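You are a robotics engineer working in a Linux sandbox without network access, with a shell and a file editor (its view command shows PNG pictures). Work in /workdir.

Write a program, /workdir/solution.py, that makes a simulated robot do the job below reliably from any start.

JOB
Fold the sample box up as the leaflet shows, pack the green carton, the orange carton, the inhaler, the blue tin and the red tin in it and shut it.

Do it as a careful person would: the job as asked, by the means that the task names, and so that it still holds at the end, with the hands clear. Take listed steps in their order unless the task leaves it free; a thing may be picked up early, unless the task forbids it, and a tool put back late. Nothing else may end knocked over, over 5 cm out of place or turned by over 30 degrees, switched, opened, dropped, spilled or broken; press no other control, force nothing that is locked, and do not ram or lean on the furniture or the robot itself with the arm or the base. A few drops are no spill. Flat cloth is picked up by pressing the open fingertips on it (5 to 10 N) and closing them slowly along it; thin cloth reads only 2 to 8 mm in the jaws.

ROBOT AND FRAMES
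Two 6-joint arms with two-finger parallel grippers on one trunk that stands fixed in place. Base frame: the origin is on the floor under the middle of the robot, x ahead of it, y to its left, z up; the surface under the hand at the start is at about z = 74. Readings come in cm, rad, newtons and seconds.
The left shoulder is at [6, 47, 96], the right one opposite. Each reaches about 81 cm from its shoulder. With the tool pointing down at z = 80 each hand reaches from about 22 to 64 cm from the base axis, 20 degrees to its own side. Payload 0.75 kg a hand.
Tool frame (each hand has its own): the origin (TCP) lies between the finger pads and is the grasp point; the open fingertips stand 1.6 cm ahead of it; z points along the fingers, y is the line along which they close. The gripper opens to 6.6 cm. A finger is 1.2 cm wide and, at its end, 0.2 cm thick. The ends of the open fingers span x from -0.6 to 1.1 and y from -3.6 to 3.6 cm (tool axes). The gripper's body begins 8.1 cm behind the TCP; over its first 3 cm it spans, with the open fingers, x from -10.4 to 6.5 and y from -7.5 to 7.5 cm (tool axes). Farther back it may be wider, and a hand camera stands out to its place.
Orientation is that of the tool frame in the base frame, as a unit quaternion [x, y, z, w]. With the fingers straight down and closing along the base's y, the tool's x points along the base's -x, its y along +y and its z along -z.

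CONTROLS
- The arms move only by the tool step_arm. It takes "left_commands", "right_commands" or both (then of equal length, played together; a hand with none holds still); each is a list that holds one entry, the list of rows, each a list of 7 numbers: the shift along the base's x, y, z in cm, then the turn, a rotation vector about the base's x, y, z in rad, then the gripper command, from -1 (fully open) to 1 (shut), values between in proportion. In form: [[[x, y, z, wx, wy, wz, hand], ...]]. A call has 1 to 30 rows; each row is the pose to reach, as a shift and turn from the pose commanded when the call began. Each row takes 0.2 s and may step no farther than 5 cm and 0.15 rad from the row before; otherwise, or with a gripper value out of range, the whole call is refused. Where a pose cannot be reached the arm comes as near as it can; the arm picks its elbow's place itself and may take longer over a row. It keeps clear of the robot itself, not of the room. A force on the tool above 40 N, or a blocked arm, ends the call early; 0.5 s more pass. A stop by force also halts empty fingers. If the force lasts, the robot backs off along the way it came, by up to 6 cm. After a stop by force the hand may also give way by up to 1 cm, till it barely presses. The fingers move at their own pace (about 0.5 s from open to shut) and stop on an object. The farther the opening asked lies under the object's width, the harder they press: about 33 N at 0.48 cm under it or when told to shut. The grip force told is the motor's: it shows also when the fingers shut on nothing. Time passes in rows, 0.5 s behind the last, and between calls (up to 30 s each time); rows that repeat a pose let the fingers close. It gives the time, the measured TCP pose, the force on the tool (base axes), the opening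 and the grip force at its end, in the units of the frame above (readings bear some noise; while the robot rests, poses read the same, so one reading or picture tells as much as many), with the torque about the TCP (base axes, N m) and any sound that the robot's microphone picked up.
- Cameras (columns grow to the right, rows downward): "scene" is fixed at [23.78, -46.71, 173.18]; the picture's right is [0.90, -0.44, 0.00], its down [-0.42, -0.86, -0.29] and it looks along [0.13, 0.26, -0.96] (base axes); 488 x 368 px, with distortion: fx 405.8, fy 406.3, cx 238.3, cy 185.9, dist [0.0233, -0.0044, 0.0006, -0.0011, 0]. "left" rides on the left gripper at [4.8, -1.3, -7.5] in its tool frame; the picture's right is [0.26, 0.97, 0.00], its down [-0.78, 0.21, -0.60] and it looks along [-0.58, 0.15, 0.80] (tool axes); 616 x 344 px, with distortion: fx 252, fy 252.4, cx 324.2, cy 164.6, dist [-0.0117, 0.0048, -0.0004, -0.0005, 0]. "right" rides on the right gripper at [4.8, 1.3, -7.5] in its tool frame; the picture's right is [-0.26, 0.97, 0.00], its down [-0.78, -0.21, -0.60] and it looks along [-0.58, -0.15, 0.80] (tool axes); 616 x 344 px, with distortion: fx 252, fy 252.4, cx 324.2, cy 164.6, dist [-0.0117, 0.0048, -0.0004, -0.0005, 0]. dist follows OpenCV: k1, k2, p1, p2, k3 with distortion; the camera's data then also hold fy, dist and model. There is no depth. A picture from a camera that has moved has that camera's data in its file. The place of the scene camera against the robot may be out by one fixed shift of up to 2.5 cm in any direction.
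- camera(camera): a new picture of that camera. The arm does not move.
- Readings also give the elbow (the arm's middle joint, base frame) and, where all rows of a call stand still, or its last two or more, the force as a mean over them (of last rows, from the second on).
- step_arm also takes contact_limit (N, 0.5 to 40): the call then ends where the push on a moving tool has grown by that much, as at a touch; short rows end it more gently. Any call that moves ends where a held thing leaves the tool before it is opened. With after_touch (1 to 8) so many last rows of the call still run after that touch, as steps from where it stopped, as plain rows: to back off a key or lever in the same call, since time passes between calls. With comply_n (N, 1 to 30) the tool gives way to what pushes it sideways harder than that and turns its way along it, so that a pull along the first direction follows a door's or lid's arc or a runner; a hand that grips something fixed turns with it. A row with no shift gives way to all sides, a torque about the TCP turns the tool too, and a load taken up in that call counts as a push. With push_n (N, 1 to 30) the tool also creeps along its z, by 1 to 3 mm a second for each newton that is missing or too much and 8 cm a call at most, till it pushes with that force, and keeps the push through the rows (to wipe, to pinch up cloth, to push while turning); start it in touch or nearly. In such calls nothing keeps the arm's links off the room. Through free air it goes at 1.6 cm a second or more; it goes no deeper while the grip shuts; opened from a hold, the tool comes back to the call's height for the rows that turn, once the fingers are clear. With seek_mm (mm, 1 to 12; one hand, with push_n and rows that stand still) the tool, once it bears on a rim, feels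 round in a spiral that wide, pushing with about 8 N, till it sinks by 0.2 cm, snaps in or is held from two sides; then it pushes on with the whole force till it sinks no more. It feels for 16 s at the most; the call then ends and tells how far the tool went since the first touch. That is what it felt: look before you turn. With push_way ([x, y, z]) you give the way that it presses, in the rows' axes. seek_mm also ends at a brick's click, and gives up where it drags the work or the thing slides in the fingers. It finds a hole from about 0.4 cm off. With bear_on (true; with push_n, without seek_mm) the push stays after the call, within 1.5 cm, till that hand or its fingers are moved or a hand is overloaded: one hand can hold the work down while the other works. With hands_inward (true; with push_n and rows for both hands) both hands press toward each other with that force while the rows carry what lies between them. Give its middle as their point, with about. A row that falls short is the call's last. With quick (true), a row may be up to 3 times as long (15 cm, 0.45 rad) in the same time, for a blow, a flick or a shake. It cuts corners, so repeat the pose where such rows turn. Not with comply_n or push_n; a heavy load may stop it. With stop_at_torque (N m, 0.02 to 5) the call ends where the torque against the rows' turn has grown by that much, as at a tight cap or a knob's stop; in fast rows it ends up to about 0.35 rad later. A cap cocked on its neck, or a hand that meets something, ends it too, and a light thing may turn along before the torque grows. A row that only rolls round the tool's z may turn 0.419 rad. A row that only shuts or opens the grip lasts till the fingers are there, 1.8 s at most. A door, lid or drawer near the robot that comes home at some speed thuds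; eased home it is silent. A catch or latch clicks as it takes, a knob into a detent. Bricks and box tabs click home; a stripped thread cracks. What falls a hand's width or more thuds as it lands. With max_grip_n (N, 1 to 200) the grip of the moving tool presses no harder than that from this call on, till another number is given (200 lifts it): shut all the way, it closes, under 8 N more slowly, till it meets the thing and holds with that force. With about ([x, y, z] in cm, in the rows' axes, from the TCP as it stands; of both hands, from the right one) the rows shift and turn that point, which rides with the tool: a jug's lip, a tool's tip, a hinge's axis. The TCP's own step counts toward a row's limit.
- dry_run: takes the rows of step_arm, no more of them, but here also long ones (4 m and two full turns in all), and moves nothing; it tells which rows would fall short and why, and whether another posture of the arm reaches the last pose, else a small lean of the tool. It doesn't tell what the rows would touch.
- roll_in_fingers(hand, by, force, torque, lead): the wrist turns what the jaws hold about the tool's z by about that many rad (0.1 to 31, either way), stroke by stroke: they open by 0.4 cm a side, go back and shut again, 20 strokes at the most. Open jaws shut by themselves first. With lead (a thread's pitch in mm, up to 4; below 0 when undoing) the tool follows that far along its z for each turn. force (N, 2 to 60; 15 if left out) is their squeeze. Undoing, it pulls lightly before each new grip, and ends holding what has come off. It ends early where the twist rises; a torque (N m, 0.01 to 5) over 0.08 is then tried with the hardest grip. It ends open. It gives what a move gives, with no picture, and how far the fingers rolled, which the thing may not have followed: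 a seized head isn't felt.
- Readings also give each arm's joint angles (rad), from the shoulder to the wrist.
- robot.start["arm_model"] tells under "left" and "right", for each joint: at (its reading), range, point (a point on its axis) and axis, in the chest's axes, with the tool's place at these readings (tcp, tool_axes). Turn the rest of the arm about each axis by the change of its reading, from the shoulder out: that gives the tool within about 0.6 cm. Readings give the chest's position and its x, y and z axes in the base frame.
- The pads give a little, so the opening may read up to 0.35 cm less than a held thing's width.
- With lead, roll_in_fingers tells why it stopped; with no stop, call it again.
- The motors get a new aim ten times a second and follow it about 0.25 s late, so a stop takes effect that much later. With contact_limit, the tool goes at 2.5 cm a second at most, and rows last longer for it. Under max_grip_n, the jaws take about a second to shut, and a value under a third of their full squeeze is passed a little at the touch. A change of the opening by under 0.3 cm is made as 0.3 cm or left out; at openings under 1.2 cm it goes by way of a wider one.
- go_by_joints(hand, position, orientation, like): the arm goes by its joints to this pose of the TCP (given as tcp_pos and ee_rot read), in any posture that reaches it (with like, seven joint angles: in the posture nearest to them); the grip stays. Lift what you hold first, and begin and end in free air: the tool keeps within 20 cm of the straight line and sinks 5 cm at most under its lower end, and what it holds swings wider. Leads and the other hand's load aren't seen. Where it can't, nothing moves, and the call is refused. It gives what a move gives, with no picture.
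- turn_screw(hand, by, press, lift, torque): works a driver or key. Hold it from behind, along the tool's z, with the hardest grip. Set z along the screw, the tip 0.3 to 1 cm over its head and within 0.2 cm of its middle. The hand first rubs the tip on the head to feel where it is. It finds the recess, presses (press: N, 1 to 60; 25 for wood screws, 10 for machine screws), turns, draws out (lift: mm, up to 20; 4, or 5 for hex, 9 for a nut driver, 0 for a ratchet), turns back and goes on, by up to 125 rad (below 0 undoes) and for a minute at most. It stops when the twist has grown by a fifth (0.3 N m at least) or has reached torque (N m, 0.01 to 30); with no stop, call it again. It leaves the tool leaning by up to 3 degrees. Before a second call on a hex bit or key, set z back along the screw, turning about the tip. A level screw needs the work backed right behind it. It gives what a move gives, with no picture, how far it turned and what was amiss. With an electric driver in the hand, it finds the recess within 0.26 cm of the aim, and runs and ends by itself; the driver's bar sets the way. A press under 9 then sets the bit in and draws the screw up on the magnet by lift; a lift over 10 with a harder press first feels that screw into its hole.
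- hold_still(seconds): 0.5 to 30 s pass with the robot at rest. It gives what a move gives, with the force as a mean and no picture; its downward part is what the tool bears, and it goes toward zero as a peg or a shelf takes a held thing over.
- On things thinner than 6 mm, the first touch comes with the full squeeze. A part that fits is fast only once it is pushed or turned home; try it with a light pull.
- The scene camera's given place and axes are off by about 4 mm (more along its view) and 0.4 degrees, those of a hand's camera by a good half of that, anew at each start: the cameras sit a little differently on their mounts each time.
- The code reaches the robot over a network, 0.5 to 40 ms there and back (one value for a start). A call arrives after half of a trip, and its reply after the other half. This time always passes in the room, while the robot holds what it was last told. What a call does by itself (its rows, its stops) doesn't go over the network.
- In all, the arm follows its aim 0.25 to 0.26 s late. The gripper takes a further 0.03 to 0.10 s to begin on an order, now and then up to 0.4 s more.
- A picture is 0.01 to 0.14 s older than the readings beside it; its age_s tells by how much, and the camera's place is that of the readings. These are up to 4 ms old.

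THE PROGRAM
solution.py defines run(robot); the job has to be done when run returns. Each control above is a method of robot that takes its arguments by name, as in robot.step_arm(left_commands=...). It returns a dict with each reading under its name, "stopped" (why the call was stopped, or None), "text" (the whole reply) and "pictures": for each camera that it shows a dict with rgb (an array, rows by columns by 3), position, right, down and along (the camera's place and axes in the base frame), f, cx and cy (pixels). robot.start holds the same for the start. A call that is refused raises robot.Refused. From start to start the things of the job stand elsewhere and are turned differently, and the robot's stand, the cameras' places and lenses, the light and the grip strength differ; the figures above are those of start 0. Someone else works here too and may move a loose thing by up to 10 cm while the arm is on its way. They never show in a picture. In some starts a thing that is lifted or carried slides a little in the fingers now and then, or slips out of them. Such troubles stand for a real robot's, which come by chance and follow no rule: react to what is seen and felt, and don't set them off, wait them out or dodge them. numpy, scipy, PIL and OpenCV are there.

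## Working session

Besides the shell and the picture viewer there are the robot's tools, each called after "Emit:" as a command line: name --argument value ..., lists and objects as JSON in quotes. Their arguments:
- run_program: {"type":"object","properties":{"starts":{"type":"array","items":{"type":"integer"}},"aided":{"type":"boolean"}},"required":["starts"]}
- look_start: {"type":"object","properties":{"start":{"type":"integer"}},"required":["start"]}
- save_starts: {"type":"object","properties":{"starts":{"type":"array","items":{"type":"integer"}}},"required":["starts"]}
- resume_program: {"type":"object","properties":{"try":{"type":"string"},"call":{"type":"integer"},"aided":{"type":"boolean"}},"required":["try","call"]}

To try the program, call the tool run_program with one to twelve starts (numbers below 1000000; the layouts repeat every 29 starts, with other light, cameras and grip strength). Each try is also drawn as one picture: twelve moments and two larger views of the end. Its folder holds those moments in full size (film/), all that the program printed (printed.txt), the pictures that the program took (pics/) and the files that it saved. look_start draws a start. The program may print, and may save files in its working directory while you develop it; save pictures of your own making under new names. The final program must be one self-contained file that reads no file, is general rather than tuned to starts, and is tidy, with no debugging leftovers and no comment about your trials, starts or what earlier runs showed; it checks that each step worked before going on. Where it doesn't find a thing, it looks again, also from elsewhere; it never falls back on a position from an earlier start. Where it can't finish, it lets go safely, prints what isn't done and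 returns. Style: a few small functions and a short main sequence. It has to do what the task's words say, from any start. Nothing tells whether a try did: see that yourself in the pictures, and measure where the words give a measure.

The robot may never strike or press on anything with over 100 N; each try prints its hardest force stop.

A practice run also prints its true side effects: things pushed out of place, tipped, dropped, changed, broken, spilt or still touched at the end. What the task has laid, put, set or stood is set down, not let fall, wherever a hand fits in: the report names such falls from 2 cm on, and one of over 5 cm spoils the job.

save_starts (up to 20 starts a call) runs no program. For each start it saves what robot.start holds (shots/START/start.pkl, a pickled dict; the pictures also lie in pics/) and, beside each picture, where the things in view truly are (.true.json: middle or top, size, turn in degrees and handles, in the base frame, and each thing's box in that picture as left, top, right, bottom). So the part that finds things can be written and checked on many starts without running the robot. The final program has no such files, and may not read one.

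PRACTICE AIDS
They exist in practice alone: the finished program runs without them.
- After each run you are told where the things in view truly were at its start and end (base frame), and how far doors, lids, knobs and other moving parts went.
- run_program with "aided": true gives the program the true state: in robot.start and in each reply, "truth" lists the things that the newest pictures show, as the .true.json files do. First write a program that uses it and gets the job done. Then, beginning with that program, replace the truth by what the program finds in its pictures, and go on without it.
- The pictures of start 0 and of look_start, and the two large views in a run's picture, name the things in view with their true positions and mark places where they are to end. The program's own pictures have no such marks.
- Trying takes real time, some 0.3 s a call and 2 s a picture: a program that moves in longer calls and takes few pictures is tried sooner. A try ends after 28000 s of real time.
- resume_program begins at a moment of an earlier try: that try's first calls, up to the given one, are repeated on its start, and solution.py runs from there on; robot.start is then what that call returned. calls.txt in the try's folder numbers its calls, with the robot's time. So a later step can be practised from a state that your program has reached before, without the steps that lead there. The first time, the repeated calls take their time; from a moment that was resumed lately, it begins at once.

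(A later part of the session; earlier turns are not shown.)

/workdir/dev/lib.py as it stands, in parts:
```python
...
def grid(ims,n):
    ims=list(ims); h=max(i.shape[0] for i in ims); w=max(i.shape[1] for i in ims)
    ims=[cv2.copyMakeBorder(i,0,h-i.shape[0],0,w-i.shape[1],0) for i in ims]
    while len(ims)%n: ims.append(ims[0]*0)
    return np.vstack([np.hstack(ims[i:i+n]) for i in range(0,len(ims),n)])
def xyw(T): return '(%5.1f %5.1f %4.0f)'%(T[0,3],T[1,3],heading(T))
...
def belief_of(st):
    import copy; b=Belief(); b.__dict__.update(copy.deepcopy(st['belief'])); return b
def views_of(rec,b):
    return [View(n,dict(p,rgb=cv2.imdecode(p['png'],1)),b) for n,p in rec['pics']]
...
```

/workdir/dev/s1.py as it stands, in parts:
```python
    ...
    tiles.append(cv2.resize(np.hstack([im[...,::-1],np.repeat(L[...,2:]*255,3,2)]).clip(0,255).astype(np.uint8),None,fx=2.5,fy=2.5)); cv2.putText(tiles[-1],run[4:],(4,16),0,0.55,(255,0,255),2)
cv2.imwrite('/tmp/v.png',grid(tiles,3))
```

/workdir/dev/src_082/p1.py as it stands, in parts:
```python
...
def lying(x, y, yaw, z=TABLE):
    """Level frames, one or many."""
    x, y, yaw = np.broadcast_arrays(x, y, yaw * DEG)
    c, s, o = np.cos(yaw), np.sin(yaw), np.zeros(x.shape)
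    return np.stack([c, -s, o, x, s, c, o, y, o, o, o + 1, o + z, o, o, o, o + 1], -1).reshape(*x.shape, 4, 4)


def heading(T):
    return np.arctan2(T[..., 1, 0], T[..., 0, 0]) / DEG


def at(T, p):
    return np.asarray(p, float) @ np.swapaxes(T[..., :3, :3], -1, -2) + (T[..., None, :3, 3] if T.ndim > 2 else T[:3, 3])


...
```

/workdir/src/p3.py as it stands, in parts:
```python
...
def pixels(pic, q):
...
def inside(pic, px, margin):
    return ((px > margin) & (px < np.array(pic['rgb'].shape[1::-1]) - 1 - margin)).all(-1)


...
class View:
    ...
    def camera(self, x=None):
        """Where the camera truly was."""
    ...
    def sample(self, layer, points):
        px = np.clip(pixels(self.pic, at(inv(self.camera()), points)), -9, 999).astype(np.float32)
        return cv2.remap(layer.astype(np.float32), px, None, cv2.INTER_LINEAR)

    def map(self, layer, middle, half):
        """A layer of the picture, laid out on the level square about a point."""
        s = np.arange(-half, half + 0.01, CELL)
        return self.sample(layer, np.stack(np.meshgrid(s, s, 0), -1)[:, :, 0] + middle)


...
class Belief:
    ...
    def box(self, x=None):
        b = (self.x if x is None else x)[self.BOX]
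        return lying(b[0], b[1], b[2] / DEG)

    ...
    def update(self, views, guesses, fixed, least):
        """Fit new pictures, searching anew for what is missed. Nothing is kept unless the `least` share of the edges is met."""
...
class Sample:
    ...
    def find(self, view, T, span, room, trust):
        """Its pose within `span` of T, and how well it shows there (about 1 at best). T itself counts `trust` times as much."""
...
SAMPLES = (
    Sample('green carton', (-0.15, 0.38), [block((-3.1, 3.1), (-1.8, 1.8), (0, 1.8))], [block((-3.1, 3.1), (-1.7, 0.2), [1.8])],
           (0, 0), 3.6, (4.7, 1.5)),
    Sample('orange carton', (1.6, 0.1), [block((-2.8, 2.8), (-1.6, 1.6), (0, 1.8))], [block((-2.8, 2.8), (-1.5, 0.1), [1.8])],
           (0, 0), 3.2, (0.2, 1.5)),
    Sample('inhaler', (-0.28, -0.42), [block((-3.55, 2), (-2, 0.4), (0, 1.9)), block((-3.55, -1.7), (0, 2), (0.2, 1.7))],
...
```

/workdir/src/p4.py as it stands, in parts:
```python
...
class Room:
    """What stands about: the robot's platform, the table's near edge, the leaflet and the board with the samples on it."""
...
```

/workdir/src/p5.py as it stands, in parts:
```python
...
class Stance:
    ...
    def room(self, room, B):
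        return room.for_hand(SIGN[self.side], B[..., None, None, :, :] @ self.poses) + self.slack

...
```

```bash
cd /workdir; cat src/p6.py src/p7.py
```

```text
# ---------------------------------------------------------------- folding a panel up from the table

LOCKED = {'front': 89.5, 'top': 82, 'inner': 97, 'far side': 89.5, 'near side': 89.5, 'far front ear': 90, 'near front ear': 90}


def stroke(arm, C, side, panel, angle):
    """Hold the card down with one fingertip, catch the panel's edge with the other, and swing it up while closing."""
    def low(tilt, width, x, above=0):
        return C @ jaws(side, tilt, width, x, max(CARD, -width * np.sin(tilt * DEG)) + above), width

    def pivot(axis=0):
        return at(inv(C) @ arm.pose(), TIP + Y * side * arm.opening() / 2)[axis]
    length = panel.span(angle)
    x, tilt = polar(angle) @ (length, CARD / 2) + 0.5 - OPEN, -4.5 if angle < 9 else -0.5
    arm.travel(low(tilt, OPEN, x + 1, 4.5)[0])
    arm.move(low(tilt, OPEN, x + 0.8, 2.5), low(tilt, OPEN, x, 1.2), free=True)
    if angle < 9:
        arm.land(low(tilt, OPEN, x)[0])
        for k in range(2, 6):
            arm.press(low(tilt, OPEN, x - 0.4 * k), force=4, speed=2, rub=-5 * C[:3, 0], finger=-side * 3.3, rest=1)
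            if pivot() < x - 0.7:
                break
        x = pivot()
        arm.press(low(tilt, OPEN, x), *[low(4.2 * f - 4.7, OPEN - 0.8 * f, x + 0.2 * f) for f in fractions(6)],
                  force=15, speed=5, rub=-2.5 * C[:3, 0], max_grip_n=11)
    else:
        arm.land(low(tilt, OPEN, x)[0], finger=side * 3.3)
        x = pivot()
        arm.press(low(0, OPEN, x), low(1, 5.9, x), force=15, speed=3, max_grip_n=11, finger=side * 3.3, rest=2)
    x, behind = pivot(), arm.opening() + 0.1 - length * np.cos(angle * DEG)
    width = arm.opening() - (behind * (0.32 + angle / 70) if angle < 27 else 0.8)
    arm.width = width - 0.45 if angle < 27 else max(0, length * np.cos((panel.most - 47) * DEG))
    with suppress(Failed):
        arm.press(C @ jaws(side, 47, width, x), force=15, speed=3, finger=side * width / 2, rest=8, holding=True,
                  max_grip_n=panel.grip if angle < 27 else 11)
    arm.sunk(arm.goal[2, 3] - arm.pose()[2, 3])
    arm.width, x, z = arm.opening(), pivot(), pivot(2) - CARD
    arm.press(low(47, min(OPEN, arm.width + 1), x, z), low(3, OPEN, x, z), force=3, finger=side * 3, max_grip_n=200, speed=8)
    arm.move(low(0, OPEN, x, z + 2), free=True)


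def bend_over(arm, C, side, panel, angle):
    """Hold the card down with one fingertip and lead the standing panel far over with the other, so that it sets upright."""
    length = panel.span(angle)
    back, lever = min(4.8, 5.9 - polar(angle) @ (length, CARD / 2)), 1.7 + 0.3 * length

    def hand(tilt, width, z=CARD):
        return C @ jaws(side, tilt, width, -back, z), width

    def leading(angle):
        d = polar(angle, lever) + polar(angle - 90, CARD / 2) + (back, -CARD / 2)
        return hand(np.arctan2(d[1], d[0]) / DEG, norm(d))
    way = [leading(a) for a in np.linspace(85, panel.most, 6)]
    arm.travel(hand(0, OPEN, 7)[0])
    arm.move(hand(2, OPEN, 1.5), free=True)
    arm.land(hand(2, OPEN)[0], finger=side * 3)
    arm.press(hand(5, back + 1.2), way[0], force=4, speed=6, finger=side * 3)
    with suppress(Failed):
        arm.press(*way[:4], speed=5, finger=side * 1.5)
        arm.press(*way[3:], force=16 if length > 4.5 else 13, speed=4, rest=12)
    arm.press(way[4], way[2], way[0], hand(10, OPEN), force=3, finger=side * 2, speed=8)
    arm.move(hand(0, OPEN, 2), free=True)


class Panel:
    """A panel that is folded up from the table till it rests at `goal` degrees, being bent to `most` for that.

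    Others are the panels that may bend along with it; grip is how hard it may be squeezed by its edge.
    """

    def __init__(self, name, length, goal, most, middle=0, offset=0, others=(), grip=11):
        self.name, self.length, self.goal, self.most, self.others, self.grip = name, length, goal, most, others, grip

        def poses(along, side):
            return [self.frame(along) @ T for T in (jaws(side, -4.5, OPEN, length - 6.1, 0.52), jaws(side, 27, 4.5, -0.3),
                                                    jaws(side, 47, 4.5, -0.3), *[jaws(side, tilt, 3, -4.2 * (goal > 70)) for tilt in (30, 44)])]
        self.frame = lambda along: crease(name, middle + along) @ shift(offset, 0, 0)
        self.stance = Stance('right', poses, (0,) if middle else (0, -2.5, 2.5), SIDES)

    def angle(self, job):
        return job.angle(self.name) + (job.angle('inner') if self.name == 'top' else 0)

    def span(self, angle):
        return self.length - (0.55 * min(1, angle / 30) if self.name == 'front' else 0)

    def fold(self, job, later=()):
        def act():
            if self.name == 'front' and self.angle(job) < 9 and FRONT_WALL[0].angle(job) < 68:
                FRONT_WALL[0].fold(job, later)
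            job.make_room(self.stance, later=later)
            along, side = job.choose(self.stance)
            angle = self.angle(job)
            (stroke if angle < 13.5 * self.span(angle) else bend_over)(job.right, job.box() @ self.frame(along), side, self, angle)
            job.overlook(job.right, self.frame(0)[:3, 3])
            job.look(guesses(min(angle + 28, self.goal + 8)))

        def guesses(angle=None):
            angle = job.angle(self.name) if angle is None else angle
            return {self.name: angle, **{name: job.angle(name) for name in self.others}}
        job.attempts(14, f'the {self.name} does not stand', lambda: self.angle(job) >= self.goal, act, guesses)


SIDE_WALLS = [Panel(end + 'side', 4.87, 77, 149, others=(end + 'front ear', end + 'back ear')) for end in ('far ', 'near ')]
FRONT_WALL = [Panel('top', 5.03, 77, 152, offset=0.34, others=['inner'], grip=7), Panel('front', 5.55, 37, 135, others=['top'])]
LID_PARTS = [Panel('flap', 3.99, 44, 102), Panel('far wing', 4.06, 89, 172, -20.1), Panel('near wing', 4.06, 89, 172, -20.1)]


# ---------------------------------------------------------------- the ears

def sweep(name, side, f, out=2.6, z=CARD):
    """One fingertip pins the floor while the other, from `out` beside the wall, leads an ear in as f goes from 0 to 1."""
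    corner = np.array([1 if 'far' in name else -1, 1 if 'front' in name else -1])

    def spot(angle, r):
        return corner * ((9.15, 6.83) + polar(angle + 90, r))
    pin = spot(142, 3)
    ahead = np.sqrt(OPEN ** 2 - (9.15 + out - abs(pin[0])) ** 2) - 6.83 + abs(pin[1])
    first, far = -np.arctan2(out, ahead) / DEG, np.hypot(out, ahead)
    d = spot(first + (134 - first) * f, far + (3 - far) * min(1, 2 * f) ** 2) - pin
    width = min(OPEN, norm(d))
    return lying(*pin, np.arctan2(d[1], d[0]) / DEG, 0) @ jaws(side, 4 - 40 * max(0, f - 0.8), width, 0, z), width


EARS = {name: Stance('right', lambda side: [sweep(name, side, f)[0] for f in (0, 0.5, 1)], SIDES)
        for name in ('far front ear', 'far back ear', 'near back ear', 'near front ear')}


def fold_ear(job, name, later):
    panel = SIDE_WALLS['near' in name]
    arm, wall = job.right, panel.name

    def act():
        if job.angle(wall) < 70 and max(map(job.angle, panel.others)) < 30:
            panel.fold(job, later)
        job.make_room(EARS[name], later=later)
        (side,), out = job.choose(EARS[name]), 4.68 * np.cos(job.angle(wall) * DEG) + 2.1 - 0.05 * min(0, job.angle(name))

        def hand(f, z=CARD):
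            T, width = sweep(name, side, f, min(out, 4.1), z)
            return job.box() @ T, width
        way = [hand(f) for f in np.linspace(0, 1, 12)]
        arm.travel(hand(0, 6.5)[0])
        arm.settle()
        arm.move(hand(0, 1.2), free=True)
        arm.land(way[0][0], finger=side * 3)
        with suppress(Failed):
            arm.press(*way, force=15, finger=side * 1.5, rest=12, speed=9)
        arm.press(*way[-2:-8:-1], force=4, finger=side * 1.5)
        arm.move(shift(0, 0, 7) @ arm.goal, free=True)
        job.overlook(arm, at(inv(job.box()), arm.goal[:3, 3]))
        job.look({name: 72, wall: 78})
    job.attempts(4, f'the {name} does not stay in', lambda: job.angle(name) > 52, act, lambda: {name: 20, wall: 80})
    straighten(job, wall, later)


PINCH = {wall.name: Stance('right', lambda side: [crease(wall.name) @ jaws(side, 0, 4.4, -1.2, 1)], SIDES, slack=1)
         for wall in SIDE_WALLS}


def straighten(job, wall, later=()):
    """Pinch a side wall that leans out and bend it a little past upright."""
    def act():
        job.make_room(PINCH[wall], later=later)
        arm, C, (side,) = job.right, job.box() @ crease(wall), job.choose(PINCH[wall])
        arm.travel(C @ jaws(side, 0, 4.4, 4.87 * np.cos(job.angle(wall) * DEG) - 2.5, 5.5), 4.4)
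        arm.move(C @ jaws(side, 0, 4.4, -1.2, 1), (C @ jaws(side, 0, 0.3, -0.15, 1), 0.3), 0, C @ jaws(side, 14, 0.3, -0.35, 1), rest=6)
        arm.move((C @ jaws(side, 0, 4, -1.5, 1.5), 4), C @ jaws(side, 0, 4, -1.5, 6.5), free=True)
        job.overlook(arm, crease(wall)[:3, 3])
        job.look({wall: 81})
    with suppress(Failed):
        job.attempts(2, f'the {wall} leans', lambda: job.angle(wall) > 76, act, lambda: {wall: 80})


def fold_walls(job):
    """Leaflet steps 2 to 4: the side walls, the ears, and the front wall with its top creased."""
    steps = [panel.stance for panel in SIDE_WALLS] + list(EARS.values()) + [panel.stance for panel in FRONT_WALL]
    for panel in sorted(SIDE_WALLS, key=lambda panel: -min(0, panel.stance.room(job.room, job.box()).max())):
        panel.fold(job, steps[2:])
    for k, name in enumerate(EARS):
        fold_ear(job, name, steps[3 + k:])
    for panel in FRONT_WALL:
        panel.fold(job, steps[-1:])


# ---------------------------------------------------------------- rolling the front wall over the ears

ACROSS = lying(0, 0, 90, 0)     # x along v


def leaning(degrees):
    """Fingers that point down, and by so much toward the back of the box."""
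    return -np.r_[0, polar(degrees)[::-1]]


def pinning(side):
    return tool(leaning(-35), side * X, np.array([0, -3, 0.45]))


def rolling(lean, side, tilt, width, x, z):
    """Jaws that close along v. As they come upright they lean sideways, which lengthens the arm's reach."""
    return ACROSS @ jaws(side, tilt, width, x, z, lean * np.clip(1.45 + tilt / 25, 0, 1))


PIN = Stance('right', lambda side: [pinning(side)], SIDES)
ROLL = Stance('left', lambda lean, side: [rolling(lean, side, *args) for args in (
    (-45, OPEN, 5.6, 6.4), (-36, 5.5, 2.9, 6.5), (-20, 5, 2.4, 4.9), (2, 1, 6.3, 0.7))], (0, 10, 20), SIDES)


def bear_on(arm, T, width):
    """Hold the floor of the box down till this hand is moved again."""
    arm.travel(T @ shift(0, 0, -8), width)
    arm.settle()
    arm.land(T)
    arm.press(T, force=15, rest=4, bear_on=True)


def roll_over(arm, B, lean, side, start):
    """Push the front wall upright with one finger and lead the inner wall down behind the ears with the other."""
    def pushing(angle, tilt, width=OPEN, gap=0):
        outer = (7.16, CARD / 2) + polar(angle, 3.6) + polar(angle - 90, CARD / 2) + polar(tilt, gap)
        return B @ rolling(lean, side, tilt, width, *outer - polar(tilt, width)), width

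    def leading(angle, tilt, gap=0):
        inner = (6.48, 5.05) + polar(angle, 3.9) + polar(angle - 90, CARD / 2)
        width = (7.3 - inner[0]) / np.cos(tilt * DEG) - gap
        return B @ rolling(lean, side, tilt, width, *inner), width
    first = pushing(start, -42, gap=0.75)[0]
    arm.travel(first @ shift(0, 0, -5), over=12)
    arm.settle()
    for way in ([first], [pushing(max(a, start), -43) for a in (0, 58, 70)], [pushing(a, -45) for a in (80, 90)],
                [pushing(90, -47, w) for w in (6, 5.6)]):
        arm.follow(*way, tries=3)
    for step in ((160, -36), (175, -27), (190, -20), (197, -17), (205, -14), (212, -11, 0.1), (220, -9, 0.2)):
        arm.insist(leading(*step), tries=3, rest=2)


def squeeze_home(arm, B, lean, side):
    """Squeeze the two walls together low down, rocking the fingers till the tabs click into their slots."""
    def hand(tilt, width, z):
        return B @ rolling(lean, side, tilt, width, 7.3 - width * np.cos(tilt * DEG), z + lean / 100)
    arm.insist((hand(-4, 3.9, 1.4), 3.9))
    for _ in range(3):
        for width, z in ((3.6, 0.65), (2.6, 0.6)):
            arm.insist((hand(0, width, z), width), tries=3)
        arm.insist((hand(0, 1.9, 0.6), 0), tries=1, rest=8, max_grip_n=200)
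        for _ in range(5):
            for tilt, z in ((-11, 0.8), (1, 0.6)):
                arm.insist(hand(tilt, arm.opening() - 0.15, z), tries=1, rest=3)
            if arm.clicks >= 2 and arm.opening() < 1:
                return
    if arm.opening() > 0.9:
        arm.insist((hand(0, OPEN, 1), OPEN), (B @ rolling(lean, side, -20, OPEN, 1.5, 4.5), OPEN))
        raise Failed('the tabs do not take')


def lock_front(job):
    """Leaflet step 5."""
    def act():
        job.make_room(ROLL, PIN)
        arm, way = job.left, job.choose(ROLL)
        job.park(job.right)
        arm.travel(shift(0, 6, 9) @ job.box() @ ROLL.poses[ROLL.choices.index(way), 0], over=14)
        job.look()
        bear_on(job.right, job.box() @ pinning(*job.choose(PIN)), 3)
        guesses.update(front=50, top=68, inner=20)
        if job.angle('front') < 72:
            roll_over(arm, job.box(), *way, job.angle('front'))
        else:
            arm.travel(job.box() @ rolling(*way, 0, 6, 3, 6.5), 6)
            arm.settle()
            arm.move(job.box() @ rolling(*way, 0, 6, 3, 1.8), speed=6)
        guesses.update(front=80, top=82, inner=85)
        squeeze_home(arm, job.box(), *way)
        job.release()
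        for name, angle in LOCKED.items():
            job.belief.expect(name, angle, 0.5)
        job.locked = True
        job.park(arm)
        job.look({'front': 90})
        job.locked = job.angle('front') > 80
    guesses = {}
    for panel in SIDE_WALLS:
        straighten(job, panel.name)
    job.attempts(5, 'the front wall is not locked', lambda: job.locked, act, lambda: guesses)


def crease_lid(job):
    """The folds of leaflet step 7, which are made while the table still backs the lid."""
    for k, panel in enumerate(LID_PARTS):
        panel.fold(job, [p.stance for p in LID_PARTS[k + 1:]])


# ---------------------------------------------------------------- raising the back wall and the lid

def on_lid(back, lid, flap=0, panel='lid'):
    angles = {'back': back, 'lid': lid, 'flap': flap}
    return panel_frames([angles.get(name, 0) * DEG for name in NAMES])[NAMES.index(panel)]


def spreading(end, side, width, z=CARD):
    return lying(6 * end, -9.9, 90 - 9 * end, 0) @ jaws(side, 25, width, 0, z), width


def on_wing(side, back, lid=0):
    return on_lid(back, lid) @ tool(leaning(-45), side * X, np.array([8.6, -19.5, 2]))


def holding_down(side):
    return tool(leaning(23), side * Y, np.array([-4, -1, 0.4]))


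SPREAD = {end: Stance('right', lambda side: [spreading(end, side, w)[0] for w in (0.2, OPEN)], SIDES) for end in SIDES}
HOLD = Stance('left', lambda side: [holding_down(side)], [1])
RAISE = Stance('right', lambda side: [on_wing(side, back, 4) for back in (0, 45, 90)], SIDES)


def spread_ear(job, end):
    """Stand behind a back ear and open the fingers, so that it sets square and lets the back wall come up."""
    name = ('far' if end > 0 else 'near') + ' back ear'

    def act():
        job.make_room(SPREAD[end], later=[*SPREAD.values(), HOLD, RAISE])
        arm, B, (side,) = job.right, job.box(), job.choose(SPREAD[end])
        arm.travel(B @ spreading(end, side, 0.2, 6.5)[0], 0.2)
        arm.settle()
        arm.land(B @ spreading(end, side, 0.2)[0])
        arm.press((B @ spreading(end, side, OPEN)[0], OPEN), force=10, finger=side * 2, speed=4, rest=10)
        arm.press((B @ spreading(end, side, 3)[0], 3), force=4, finger=side * 2, speed=6)
        arm.move(shift(0, 0, 7) @ arm.goal, free=True)
        job.overlook(arm, (6 * end, -7, 0))
        job.belief.expect(name, 86, 3)
        job.look()
    job.attempts(3, f'the {name} is in the way', lambda: job.angle(name) > 79, act)


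def raise_lid(job):
    """Leaflet step 6: with the floor held down, the lid is led up by a wing till the back wall stands."""
    def act():
        job.make_room(RAISE, HOLD, later=(*SLOTS.values(), LOWER, TUCK))
        arm, B, (side,) = job.right, job.box(), job.choose(RAISE)
        first = B @ on_wing(side, job.angle('back'), job.angle('lid'))
        arm.travel(first @ shift(0, 0, -5), 3)
        bear_on(job.left, B @ holding_down(1), 0.2)
        arm.settle()
        arm.move(first, 0, max_grip_n=200)
        arm.move(*[B @ on_wing(side, back, 4) for back in range(10, 81, 10) if back > job.angle('back')], speed=8, holding=True)
        arm.follow(B @ on_wing(side, 90, 4), holding=True, rest=7)
        arm.move(*[B @ on_wing(side, back, 95 - back) for back in (80, 70, 60, 50, 40, 28)], speed=8, rest=12)
        arm.move(B @ on_wing(side, 34, 50), B @ on_wing(side, 40, 33), speed=8)
        arm.move(3, arm.goal @ shift(0, 0, -6))
        job.park(arm)
        job.clear()
        job.look({'back': 38, 'lid': 30})
    for end in SIDES:
        spread_ear(job, end)
    job.attempts(3, 'the back wall does not stand', lambda: job.angle('back') > 30, act, lambda: {'back': 20, 'lid': 5})


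# ---------------------------------------------------------------- shutting

def lid_spot(back, lid, gap=0):
    return at(on_lid(back, lid), (0, -16.24, -0.25 - gap))


def pushing_lid(side, back, lid, gap=0):
    return tool(leaning(-55 + max(0, back + lid - 70) / 3), side * X, lid_spot(back, lid, gap))


def astride(side, lid, behind=-7.5, width=None):
    """One fingertip on the lid and the other behind the back wall, or, with a width given, still above it."""
    d = lid_spot(90, lid)[1:] - (behind, 4.1)
    lean, width = (25, width) if width else (np.arctan2(d[1], d[0]) / DEG, norm(d))
    return tool(leaning(-lean), side * Y, lid_spot(90, lid), side * width / 2), width


def fronting(side, v, z):
    return tool(leaning(45), side * X, np.array([0, v, z]))


def on_flap(side, lid, flap, gap=0):
    return fronting(side, *at(on_lid(90, lid, flap, 'flap'), (0, -27.56, -0.25 - gap))[1:])


LOWER = Stance('right', lambda side, turned: [pushing_lid(side, 42, 20), pushing_lid(side, 90, 55), astride(turned, 55, width=0.2)[0],
                                              astride(turned, 62)[0], astride(turned, 92)[0]], SIDES, SIDES)
TUCK = Stance('left', lambda side: [fronting(side, 10.5, 4), fronting(side, 7.5, 4), on_flap(side, 66, 108)], SIDES)


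def lower_lid(job, side, turned):
    """Push the lid over till its wings are in, and end astride its crease."""
    arm, B, back, lid = job.right, job.box(), job.angle('back'), job.angle('lid')
    first = B @ pushing_lid(side, back, lid, 1)
    arm.travel(shift(*-5 * B[:3, 1]) @ first, 0.2, over=23)
    arm.move(first, free=True)
    arm.settle()
    for angles in ((back, lid), (65, lid + 3), (90, min(lid + 10, 50)), (90, 55)):
        arm.follow(B @ pushing_lid(side, *angles))
    arm.move(*[(B @ astride(turned, 55, width=w)[0], w) for w in (0.2, 6.4)], speed=8)
    for behind in (-8.2, -7.5):
        T, width = astride(turned, 62, behind)
        arm.follow((B @ T, width))


def tuck_flap(job, side, turned):
    """Bend the flap back with the left hand while the right lowers the lid, and push the lid home."""
    left, right, B = job.left, job.right, job.box()

    def lower(lid):
        T, width = astride(turned, lid)
        right.follow((B @ T, width), speed=5)
    left.move(B @ fronting(side, 10.5, 5), B @ fronting(side, 10.5, 10.5), B @ on_flap(side, 62, job.angle('flap'), 1.2), free=True)
    left.settle()
    left.follow(B @ on_flap(side, 62, 85), speed=5)
    for lid, flap in ((66, 108), (71, 108), (76, 104)):
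        left.follow(B @ on_flap(side, lid, flap), speed=5)
        lower(lid)
    left.move(left.goal @ shift(0, 0, -2), speed=5)
    for lid in (84, 93):
        lower(lid)
    right.move(OPEN, shift(*Z - 0.3 * B[:3, 1]) @ right.goal)
    right.move(shift(*8 * Z - 4 * B[:3, 1]) @ right.goal, free=True)


def shut_lid(job):
    """Leaflet step 8."""
    def act():
        job.make_room(LOWER, TUCK)
        (side,), (push, turned), B = job.choose(TUCK), job.choose(LOWER), job.box()
        job.left.travel(B @ fronting(side, 9.5, 4), over=10)
        job.left.settle()
        job.left.move(B @ fronting(side, 7.5, 4), speed=5)
        lower_lid(job, push, turned)
        tuck_flap(job, side, turned)
        job.park(job.left)
        job.overlook(job.right, (0, 0, 0), 22)
        job.belief.expect('flap', 88, 3)
        job.look({'back': 88, 'lid': 92})
    job.attempts(3, 'the lid does not stay shut', lambda: job.angle('back') + job.angle('lid') > 174, act,
                 lambda: {'back': 45, 'lid': 45})
```

```bash
cd /workdir; ls -la /tmp/pk.pkl; cat dev/lib.py; cat dev/harness.py; ls runs | tail -30; df -h /workdir | tail -1
```

```text
-rw-r--r-- 1 agent agent 138697904 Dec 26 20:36 /tmp/pk.pkl
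import glob,os,sys,pickle,json,time
for _f in sorted(glob.glob('/workdir/src/p[0-9].py')): exec(compile(open(_f).read(),_f,'exec'),globals())
np.set_printoptions(precision=2,suppress=True,linewidth=170)
def things(n):
    T={}
    for f in glob.glob(f'/workdir/shots/{n}/pics/*.true.json'):
        for t in json.load(open(f))['things']: T[t['name']]=t
    return T
def grid(ims,n):
    ims=list(ims); h=max(i.shape[0] for i in ims); w=max(i.shape[1] for i in ims)
    ims=[cv2.copyMakeBorder(i,0,h-i.shape[0],0,w-i.shape[1],0) for i in ims]
    while len(ims)%n: ims.append(ims[0]*0)
    return np.vstack([np.hstack(ims[i:i+n]) for i in range(0,len(ims),n)])
def xyw(T): return '(%5.1f %5.1f %4.0f)'%(T[0,3],T[1,3],heading(T))
def records(run):
    d=glob.glob('/workdir/runs/%s'%run)[0]; out=[]
    with open(d+'/looks.pkl','rb') as f:
        try:
            while True: out.append(pickle.load(f))
        except EOFError: pass
    return out
def calls(run):
    d=glob.glob('/workdir/runs/%s'%run)[0]; out=[]
    with open(d+'/calls.pkl','rb') as f:
        try:
            while True: out.append(pickle.load(f))
        except EOFError: pass
    return out
def belief_of(st):
    import copy; b=Belief(); b.__dict__.update(copy.deepcopy(st['belief'])); return b
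def views_of(rec,b):
    return [View(n,dict(p,rgb=cv2.imdecode(p['png'],1)),b) for n,p in rec['pics']]
def bgr(v,label=''):
    im=np.ascontiguousarray(v.pic['rgb'][:,:,::-1]); cv2.putText(im,label,(4,16),0,0.55,(255,0,255),2); return im
def load_pic(f):
    j=json.load(open(f[:-4]+'.json')); j=j.get('camera',j) if isinstance(j.get('camera'),dict) else j
    j['rgb']=cv2.imread(f)[:,:,::-1].copy(); return j

TRUE = {'front': 'front wall', 'top': 'wall top', 'inner': 'inner wall', 'back': 'back wall', 'lid': 'lid', 'flap': 'lid flap'}
for _a, _b in (('far', 'left'), ('near', 'right')):
    TRUE.update({_a + ' side': _b + ' side', _a + ' front ear': _b + ' front ear', _a + ' back ear': _b + ' back ear', _a + ' wing': _b + ' lid wing'})
SHORT = {n: ''.join(w[0] for w in n.split()).upper() if ' ' in n else n for n in TRUE}


# ================================================================ DEV HARNESS
import pickle, time, sys, os, traceback, copy, resource
np.set_printoptions(precision=2, suppress=True, linewidth=170)
TRUE = {'front': 'front wall', 'top': 'wall top', 'inner': 'inner wall', 'back': 'back wall', 'lid': 'lid', 'flap': 'lid flap'}
for _a, _b in (('far', 'left'), ('near', 'right')):
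    TRUE.update({_a + ' side': _b + ' side', _a + ' front ear': _b + ' front ear', _a + ' back ear': _b + ' back ear', _a + ' wing': _b + ' lid wing'})
SHORT = {n: ''.join(w[0] for w in n.split()).upper() if ' ' in n else n for n in TRUE}
LOG = None


def log(*a):
    print(*a, file=LOG, flush=True)


def xyw(T):
    return '(%.1f %.1f %.1f)' % (T[0, 3], T[1, 3], heading(T))


class Proxy:
    def __init__(s, robot):
        s._r, s.start, s.Refused, s.t, s.truth, s.pics = robot, robot.start, robot.Refused, robot.start.get('t', 0), {}, []
        s.calls, s.fresh = open('calls.pkl', 'wb'), {}
        s.note(robot.start)

    def note(s, r):
        s.t = r.get('t', s.t)
        for t in r.get('truth') or []:
            s.truth[t['name'].replace('sample box ', '')] = t
            s.fresh[t['name'].replace('sample box ', '')] = s.t

    def __getattr__(s, name):
        f = getattr(s._r, name)

        def call(**kw):
            r = f(**kw)
            s.note(r)
            if name == 'camera':
                p = dict(r['pictures'][kw['camera']])
                p['png'] = cv2.imencode('.png', p.pop('rgb'))[1]
                s.pics.append((kw['camera'], p))
            else:
                pickle.dump((s.t, name, kw, {k: v for k, v in r.items() if k not in ('pictures', 'truth', 'arm_model')}, brief(s), sys._getframe(2).f_code.co_name), s.calls)
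                s.calls.flush()
                ex = [l[:150] for l in r['text'].split('\n') if 'reach' in l or l.startswith('heard')]
                if r.get('stopped') or ex:
                    log('   ! %.1f' % s.t, re.sub(r'stopped in |; the commanded.*|\(the readings.*| on the tool passed its limit', '', r.get('stopped') or '')[:110], *[e.replace('hand out of reach, approached as far as the arm can', 'reach') for e in ex], '<', ' '.join(sys._getframe(k).f_code.co_name for k in (2, 3, 4)))
            return r
        return call


def tbox(robot):
    b = robot.truth.get('sample box')
    if b:
        yaw = (b['yaw'] - 180) * DEG
        ax = [robot.truth[n] for n in ('front wall', 'back wall', 'left side', 'right side') if robot.fresh.get(n) == robot.fresh['sample box']]
        if ax:
            yaw += (np.arctan2(ax[0]['axis'][1], ax[0]['axis'][0]) - yaw + np.pi / 4) % (np.pi / 2) - np.pi / 4
        return lying(*b['centre'][:2], yaw / DEG)


def brief(robot):
    B = tbox(robot)
    if B is None:
        return ''
    return xyw(B) + ' tilt %s ' % robot.truth['sample box']['tilt'] + ' '.join('%s=%.0f' % (SHORT[n], robot.truth[m]['now']) for n, m in TRUE.items() if m in robot.truth and abs(robot.truth[m]['now']) > 0.5)


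def compare(job):
    robot, B = job.robot, tbox(job.robot)
    s = xyw(job.box())
    if B is None:
        return s + ' ' + ' '.join('%s=%.0f' % (SHORT[n], job.angle(n)) for n in TRUE if abs(job.angle(n)) > 1)
    s += ' off ' + xyw(inv(B) @ job.box())
    for n, m in TRUE.items():
        if m in robot.truth and (abs(robot.truth[m]['now']) > 1 or abs(job.angle(n)) > 1):
            d = job.angle(n) - robot.truth[m]['now']
            s += ' %s=%.0f' % (SHORT[n], robot.truth[m]['now']) + ('(%+.0f)' % d + '*' * int(abs(d) > 8) if abs(d) > 2.5 else '')
    return s


def state(job):
    d = {k: v for k, v in job.__dict__.items() if k not in ('robot', 'belief', 'room', 'right', 'left', 'angle', 'box', 'views')}
    arms = {a.side: {k: ({q: w for q, w in v.items() if q not in ('pictures', 'truth', 'text', 'arm_model')} if k == 'reading' else v)
                     for k, v in a.__dict__.items() if k not in ('robot', 'belief', 'other')} for a in (job.right, job.left)}
    return copy.deepcopy(dict(job=d, arms=arms, belief=job.belief.__dict__, room=job.room.__dict__, t=job.robot.t, step=CURRENT[0], truth=job.robot.truth, fresh=job.robot.fresh))


def restore(job, d):
    job.__dict__.update(d['job']); job.belief.__dict__.update(d['belief']); job.room.__dict__.update(d['room'])
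    job.right.__dict__.update(d['arms']['right']); job.left.__dict__.update(d['arms']['left'])


def record(job, kind, before, args):
    with open('looks.pkl', 'ab') as f:
        pickle.dump(dict(kind=kind, before=before, after=state(job), args=args, pics=job.robot.pics), f)
    job.robot.pics = []


CURRENT = [0]
_look = Job.look


def _logged_look(job, *a, **k):
    before, t0 = state(job), time.process_time()
    if CURRENT[0]:
        job.robot.pics = []
    out = _look(job, *a, **k)
    log('look %.1f' % job.robot.t, compare(job), '| %.2f' % getattr(job.belief, 'share', 0) + ' again' * (len(job.robot.pics) > 3 and CURRENT[0] > 0))
    if CONFIG.get('rescue') and CURRENT[0]:
        robot, B = job.robot, tbox(job.robot)
        E = inv(B) @ job.box()
        if norm(E[:2, 3]) > 1.6 or abs(heading(E)) > 4:
            log('  RESCUE box'); job.belief.place(B, 0.3)
        for n, m in TRUE.items():
            if m in robot.truth and robot.fresh[m] > robot.t - 12 and abs(job.angle(n) - robot.truth[m]['now']) > 9:
                log('  RESCUE', n); job.belief.expect(n, robot.truth[m]['now'], 2)
    if CURRENT[0]:
        record(job, 'look', before, (a, k))
    return out


_locate = locate


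def locate(job, sample):
    before = state(job)
    T = _locate(job, sample)
    t = job.robot.truth.get(sample.name)
    if CURRENT[0]:
        log('  locate %.1f' % job.robot.t, sample.name, xyw(T), 'in box', xyw(inv(job.box()) @ T), *(['off', xyw(inv(lying(*t['centre'][:2], t['yaw'])) @ T), 'z', t['centre'][2], 'tilt', t['tilt']] if t else []))
        record(job, 'locate', before, sample.name)
    return T


_take = take


def take(arm, sample, T):
    log('> take', sample.name, JOB[0].debug)
    try:
        _take(arm, sample, T)
    finally:
        log('  opening', arm.opening(), 'dz %.2f' % (arm.pose()[2, 3] - T[2, 3]))


JOB = []


Job.look = _logged_look


def _trace(name, show):
    f = globals().get(name)

    def g(*a, **k):
        log('>', name, show(*a))
        try:
            return f(*a, **k)
        except Failed as e:
            log('  FAILED in', name, e)
            raise
    if f:
        globals()[name] = g


_trace('stroke', lambda arm, C, side, panel, angle: 'side %d len %.1f from %.0f' % (side, panel.length, angle))
_trace('bend_over', lambda arm, C, side, panel, angle: 'side %d len %.1f from %.0f' % (side, panel.length, angle))
_trace('carry', lambda job, grip, via, goal: xyw(goal))
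for _n in ('fold_ear', 'straighten', 'spread_ear'):
    _trace(_n, lambda job, name, *a: name)
for _n in ('roll_over', 'squeeze_home', 'lower_lid', 'tuck_flap', 'bear_on'):
    _trace(_n, lambda *a: '')


def run(robot):
    global LOG
    LOG = open('log.txt', 'w')
    robot = Proxy(robot)
    job, first = Job(robot), 0
    JOB.append(job)
    if CONFIG.get('resume'):
        best = None
        import glob
        for folder in [g for pat in str(CONFIG['resume']).split(',') for g in glob.glob('/workdir/runs/%s*/looks.pkl' % pat)]:
            with open(folder, 'rb') as f:
                try:
                    while True:
                        d = pickle.load(f)['after']
                        d['miss'] = abs(d['t'] - robot.t) + sum(norm(np.array(d['arms'][a]['reading'][a + '_joint angles']) - robot.start[a + '_joint angles']) for a in SIGN) * 20
                        d['folder'] = folder
                        if best is None or d['miss'] <= best['miss']:
                            best = d
                except (EOFError, pickle.UnpicklingError):
                    pass
        restore(job, best)
        robot.truth = {**best['truth'], **robot.truth}; robot.fresh = {**best['fresh'], **robot.fresh}
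        first = CONFIG.get('first', max(1, best['step']))
        log('resumed', best['folder'].split('/')[-2], round(best['miss'], 2), best['t'], robot.t, first)
        CURRENT[0] = first
        record(job, 'resume', state(job), None)
    try:
        if 'patch' in CONFIG:
            exec(CONFIG['patch'], globals(), dict(job=job))
        for k, (name, step) in enumerate(STEPS):
            if first <= k <= CONFIG.get('last', 99):
                CURRENT[0] = k
                log('==', name, '%.0f' % robot.t)
                before = state(job)
                step(job)
                if k == 0:
                    record(job, 'survey', before, None)
                    log('leaflet', xyw(job.room.leaflet), 'board', xyw(job.room.board), compare(job), 'edge', job.room.edge, 'calib', job.belief.x[:6] / DEG, job.belief.x[12:18] / DEG)
        log('DONE %.0f' % robot.t)
    except (Failed, robot.Refused) as error:
        log('STOPPED', error, '%.0f' % robot.t, traceback.format_exc().split('\n')[-4].strip()[:100])
        job.release()
    except Exception:
        log('CRASH', traceback.format_exc())
    log('cpu %.0f mem %.0f' % (time.process_time(), resource.getrusage(0).ru_maxrss / 1024))
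080_start21
080_start25
080_start3
080_start5
081_start5
082_start1
082_start10
082_start12
082_start13
082_start2
082_start4
082_start6
082_start7
082_start8
082_start9
083_start2
084_start2
085_start2
086_start0
086_start11
086_start14
086_start15
086_start16
086_start17
086_start18
086_start19
086_start21
086_start25
086_start3
086_start5
/dev/vda        252G  6.3G   75G   8% /
```

```bash
cd /workdir/dev; cat > s3.py <<'EOF'
"""s3.py : last left views of packing for a few runs, enlarged"""
from lib import *
D=pickle.load(open('/tmp/pk.pkl','rb'))
tiles=[]
for run in sys.argv[1:]:
    rs=[r for r in D if r['run']==run]
    best=None
    for r in rs[::-1]:
        b=belief_of(r); V=views_of(r,b)
        L=[v for v in V if v.name=='left']
        if L and inside(L[0].pic,pixels(L[0].pic,at(inv(L[0].camera()),b.box()[:3,3])),60): best=(r,b,V);break
    r,b,V=best
    for v in V:
        im=v.map(v.pic['rgb'],b.box()[:3,3]+Z*2,11)
        tiles.append(cv2.resize(im[...,::-1].clip(0,255).astype(np.uint8),None,fx=3,fy=3)); cv2.putText(tiles[-1],run[4:]+v.name,(4,16),0,0.55,(255,0,255),2)
cv2.imwrite('/tmp/v.png',grid(tiles,4))
EOF
python s3.py 086_start15 086_start16 086_start18 086_start25 086_start14 086_start17
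```

```text
(no output)
```

View /tmp/v.png

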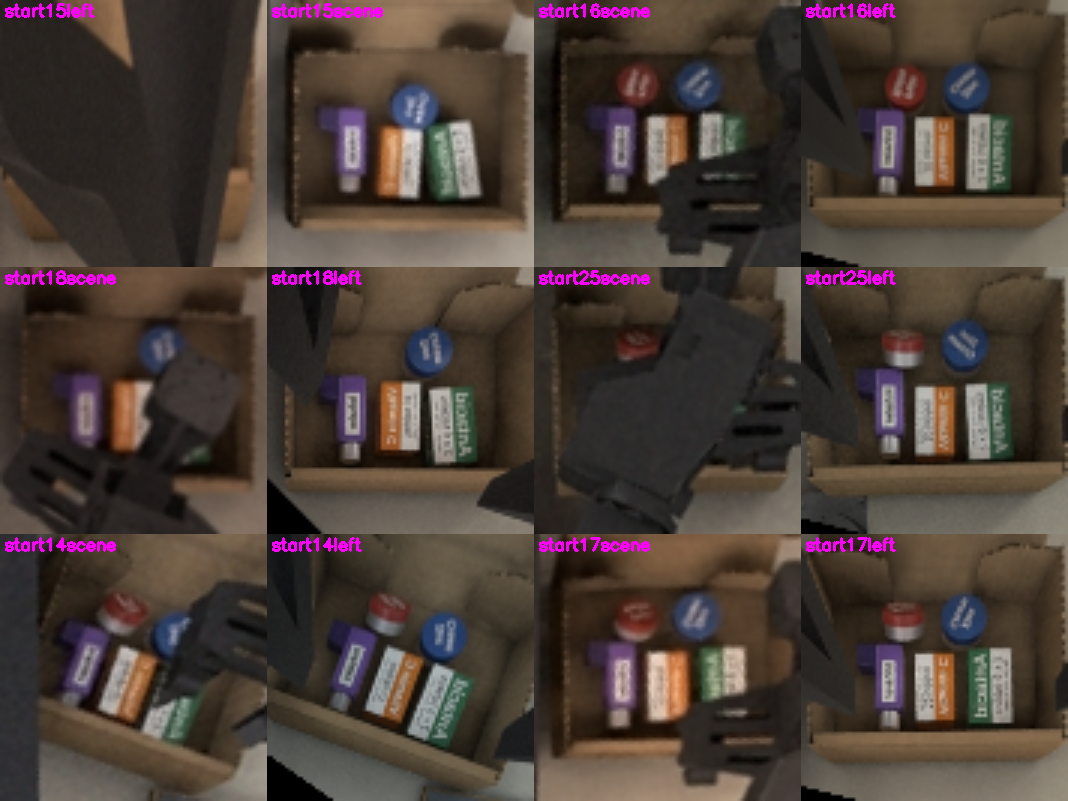

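```bash
cd /workdir/dev; cat > s4.py <<'EOF'
"""s4.py [step] : true and false qualities of the sample finder on the saved packing views"""
from lib import *
D=pickle.load(open('/tmp/pk.pkl','rb'))[::int(sys.argv[1]) if sys.argv[1:] else 1]
rows={}; bad=[]
rng=np.random.default_rng(0)
for r in D:
    b=belief_of(r); room=Room(); room.__dict__.update(r['room'])
    for v in views_of(r,b):
        for sm in SAMPLES:
            t=r['truth'][sm.name]
            if not t: continue
            S=lying(*t['centre'][:2],t['yaw'],t['centre'][2]-0.9); inb=norm(S[:2,3]-b.box()[:2,3])<8
            px=pixels(v.pic,at(inv(v.camera())@S,sm.points))
            if t['centre'][2]>77.5: continue
            hull=np.zeros(v.dark.shape,np.uint8); cv2.fillConvexPoly(hull,cv2.convexHull(np.clip(px,-999,1999).astype(np.int32)),1)
            clear=inside(v.pic,px,3).all() and (v.dark&(v.light<0.5)&(np.hypot(v.brown,v.green)<0.25))[hull>0].mean()<0.1
            P,q=sm.find(v,S,15,room,1.25 if inb else 1); E=inv(S)@P
            ok=norm(E[:2,3])<1.5 and (sm.round or abs(heading(E))<12)
            k=(sm.name,v.name,'box' if inb else 'out')
            rows.setdefault(k,dict(t=[],f=[],flip=[]))
            if ok and clear: rows[k]['t'].append(q)
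            elif not ok and norm(E[:2,3])<3.5: rows[k]['flip'].append(q); bad.append((q,'flip',r['run'],r['t'],k,xyw(E),clear))
            elif not ok: rows[k]['f'].append(q); bad.append((q,'false',r['run'],r['t'],k,xyw(P),clear))
            if clear and ok: bad.append((-q,'low',r['run'],r['t'],k))
for k in sorted(rows):
    a=rows[k]; f=lambda x,p:str(np.percentile(x,p)) if len(x) else '-'
    print(*k,'| true',len(a['t']),f(a['t'],(0,5,25,50)),'| flip',len(a['flip']),f(a['flip'],(50,100)),'| false',len(a['f']),f(a['f'],(90,100)))
for kind in ('flip','false','low'):
    for x in sorted([x for x in bad if x[1]==kind],key=lambda x:-x[0])[:7]: print('%.2f'%x[0],*x[1:])
EOF
time python s4.py 2
```

```text
blue tin left box | true 20 [0.71 0.73 0.8  0.81] | flip 3 [0.   0.37] | false 7 [0. 0.]
blue tin left out | true 17 [0.27 0.61 0.73 0.87] | flip 10 [0.   0.65] | false 36 [0. 0.]
blue tin scene box | true 20 [0.21 0.24 0.34 0.42] | flip 1 [-0.21 -0.21] | false 5 [-0.3  -0.29]
blue tin scene out | true 71 [-0.19 -0.17  0.58  0.72] | flip 8 [0.18 0.62] | false 6 [-0.31 -0.31]
green carton left box | true 36 [0.   0.16 0.24 0.29] | flip 2 [0. 0.] | false 71 [0. 0.]
green carton left out | true 4 [0.   0.07 0.36 0.66] | flip 1 [0.68 0.68] | false 3 [0. 0.]
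green carton scene box | true 34 [-0.08 -0.02  0.03  0.04] | flip 1 [0.05 0.05] | false 77 [0.01 0.03]
green carton scene out | true 2 [0.38 0.38 0.39 0.4 ] | flip 2 [0.12 0.13] | false 6 [0.08 0.16]
inhaler left box | true 18 [0.23 0.25 0.27 0.28] | flip 2 [0. 0.] | false 25 [0. 0.]
inhaler left out | true 14 [0.   0.   0.47 0.54] | flip 4 [0.03 0.11] | false 26 [0.   0.11]
inhaler scene box | true 28 [0.07 0.08 0.11 0.13] | flip 3 [0.1  0.11] | false 21 [-0.03  0.04]
inhaler scene out | true 40 [0.31 0.36 0.41 0.43] | flip 6 [0.21 0.24] | false 8 [0.13 0.17]
orange carton left box | true 18 [0.37 0.39 0.41 0.49] | flip 16 [0.52 0.69] | false 50 [0.2  0.99]
orange carton left out | true 11 [0.7  0.7  0.71 0.75] | flip 1 [0. 0.] | false 11 [0. 0.]
orange carton scene box | true 23 [0.25 0.28 0.29 0.35] | flip 32 [0.41 0.64] | false 34 [0.23 0.38]
orange carton scene out | true 24 [-0.01  0.07  0.43  0.49] | flip 1 [0.17 0.17] | false 9 [0.05 0.21]
red tin left box | true 10 [0.21 0.21 0.28 0.32] | flip 0 - | false 0 -
red tin left out | true 26 [0.94 1.   1.03 1.08] | flip 10 [0.   1.61] | false 40 [0. 0.]
red tin scene box | true 7 [0.57 0.58 0.6  0.64] | flip 0 - | false 2 [-0.38 -0.38]
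red tin scene out | true 75 [0.42 0.43 0.79 0.87] | flip 2 [-0.31 -0.28] | false 14 [-0.09  0.  ]
1.61 flip 082_start12 1233.5 ('red tin', 'left', 'out') (  1.3  -0.8    0) True
1.61 flip 082_start12 1268.2 ('red tin', 'left', 'out') (  1.3  -0.8   -0) True
1.38 flip 086_start16 1038.0 ('red tin', 'left', 'out') (  1.5   0.1   -0) False
0.69 flip 082_start4 1144.7 ('orange carton', 'left', 'box') (  0.5   2.0  180) True
0.68 flip 086_start21 1209.7 ('green carton', 'left', 'out') ( -1.3  -0.9   -2) False
0.65 flip 086_start18 1098.4 ('blue tin', 'left', 'out') ( -0.7  -1.4   -0) True
0.65 flip 086_start25 1666.5 ('orange carton', 'left', 'box') (  0.8   2.0  178) True
0.99 false 082_start1 1128.6 ('orange carton', 'left', 'box') ( 39.5 -18.4    4) False
0.61 false 086_start16 1038.0 ('orange carton', 'left', 'box') ( 25.4  -7.1   18) True
0.49 false 086_start25 1608.7 ('orange carton', 'left', 'box') ( 41.9 -16.4   93) False
0.46 false 086_start16 1062.9 ('orange carton', 'left', 'box') ( 25.2  -6.2 -171) True
0.38 false 086_start15 1114.5 ('orange carton', 'scene', 'box') ( 43.9 -22.9  129) False
0.35 false 086_start15 1104.8 ('orange carton', 'left', 'box') ( 42.9 -15.4   91) False
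0.35 false 082_start7 1111.1 ('orange carton', 'scene', 'box') ( 33.4 -11.3   76) False
0.19 low 082_start12 1296.2 ('blue tin', 'scene', 'out')
0.18 low 082_start12 1268.2 ('blue tin', 'scene', 'out')
0.18 low 082_start12 1282.6 ('blue tin', 'scene', 'out')
0.17 low 082_start12 1248.4 ('blue tin', 'scene', 'out')
0.17 low 082_start12 1227.6 ('blue tin', 'scene', 'out')
0.17 low 082_start12 1262.4 ('blue tin', 'scene', 'out')
0.16 low 082_start12 1233.5 ('blue tin', 'scene', 'out')
real	2m51.792s
user	2m49.172s
sys	0m0.855s
```

```bash
cd /workdir/dev; cat > s5.py <<'EOF'
from lib import *
D=pickle.load(open('/tmp/pk.pkl','rb'))
rng=np.random.default_rng(0); pts={}
for r in D:
    b=belief_of(r); room=Room(); room.__dict__.update(r['room'])
    for v in views_of(r,b):
        rest=np.ones(v.dark.shape,np.uint8)
        for sm in SAMPLES:
            t=r['truth'][sm.name]
            if not t: continue
            S=lying(*t['centre'][:2],t['yaw'],t['centre'][2]-0.9); inb=norm(S[:2,3]-b.box()[:2,3])<8
            px=pixels(v.pic,at(inv(v.camera())@S,sm.points*(1.7,1.9,1)))
            cv2.fillConvexPoly(rest,cv2.convexHull(np.clip(px,-999,1999).astype(np.int32)),0)
            px=pixels(v.pic,at(inv(v.camera())@S,sm.points))
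            if t['centre'][2]>77.5 or not inside(v.pic,px,3).all() or t['tilt']>5: continue
            P,q=sm.find(v,S,0.5,room,99); E=inv(S)@P
            if q<0.0 and sm.name!='green carton': continue
            if sm.round: loc=np.c_[rng.uniform(-1.1,1.1,(40,2)),np.full(40,1.8)]
            elif 'carton' in sm.name: loc=np.c_[rng.uniform(-2.5,2.5,40),rng.uniform(0.5,1.4,40),np.full(40,1.8)]
            else: loc=np.c_[rng.uniform(-3.2,-1.9,40),rng.uniform(-1.6,1.5,40),np.full(40,1.8)]
            A=np.stack([v.sample(L,at(P,loc)[None])[0] for L in (v.brown,v.green,v.light)],1)
            if (v.sample(v.dark,at(P,loc)[None])>0).mean()>0.5 and np.median(np.hypot(A[:,0],A[:,1]))<0.2: continue
            pts.setdefault((v.name,sm.name),[]).append(A)
            if sm.label:
                lab=sm.label[0]; loc=rng.uniform(lab.min(0)+(0.3,0.3,0),lab.max(0)-(0.3,0.3,0),(20,3))
                pts.setdefault((v.name,'label'),[]).append(np.stack([v.sample(L,at(P,loc)[None])[0] for L in (v.brown,v.green,v.light)],1))
        i=np.flatnonzero(rest.ravel()); i=rng.choice(i,300)
        pts.setdefault((v.name,'rest'),[]).append(np.stack([L.ravel()[i] for L in (v.brown,v.green,v.light)],1))
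pickle.dump(pts,open('/tmp/pts.pkl','wb'))
col={'rest':(120,120,120),'label':(255,255,255),'green carton':(0,255,0),'orange carton':(0,160,255),'inhaler':(255,0,200),'blue tin':(255,150,0),'red tin':(0,0,255)}
tiles=[]
for cam in ('left','scene'):
    for k,(lo,hi) in ((1,(-0.9,0.7)),(2,(0,1.8))):
        im=np.zeros((400,700,3),np.uint8)
        for x in np.arange(-1,2.3,0.5): cv2.line(im,(int((x+1.3)*200),0),(int((x+1.3)*200),400),(50,50,50)); cv2.putText(im,'%.1f'%x,(int((x+1.3)*200),395),0,0.4,(200,200,200))
        for y in np.arange(-0.8,1.8,0.2): yy=int(400-(y-lo)/(hi-lo)*400); cv2.line(im,(0,yy),(700,yy),(50,50,50)); cv2.putText(im,'%.1f'%y,(0,yy),0,0.4,(200,200,200))
        for n,c in col.items():
            A=np.vstack(pts[cam,n]); x=((A[:,0]+1.3)*200).astype(int); y=(400-(A[:,k]-lo)/(hi-lo)*400).astype(int); ok=(x>=0)&(x<700)&(y>=0)&(y<400)
            im[y[ok],x[ok]]=c
        tiles.append(im)
cv2.imwrite('/tmp/v.png',grid(tiles,2))
EOF
time python s5.py
```

```text
Traceback (most recent call last):
  File "/workdir/dev/s5.py", line 27, in <module>
    i=np.flatnonzero(rest.ravel()); i=rng.choice(i,300)
                                      ~~~~~~~~~~^^^^^^^
  File "numpy/random/_generator.pyx", line 869, in numpy.random._generator.Generator.choice
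ValueError: a cannot be empty unless no samples are taken

real	2m13.902s
user	2m11.182s
sys	0m1.348s
```

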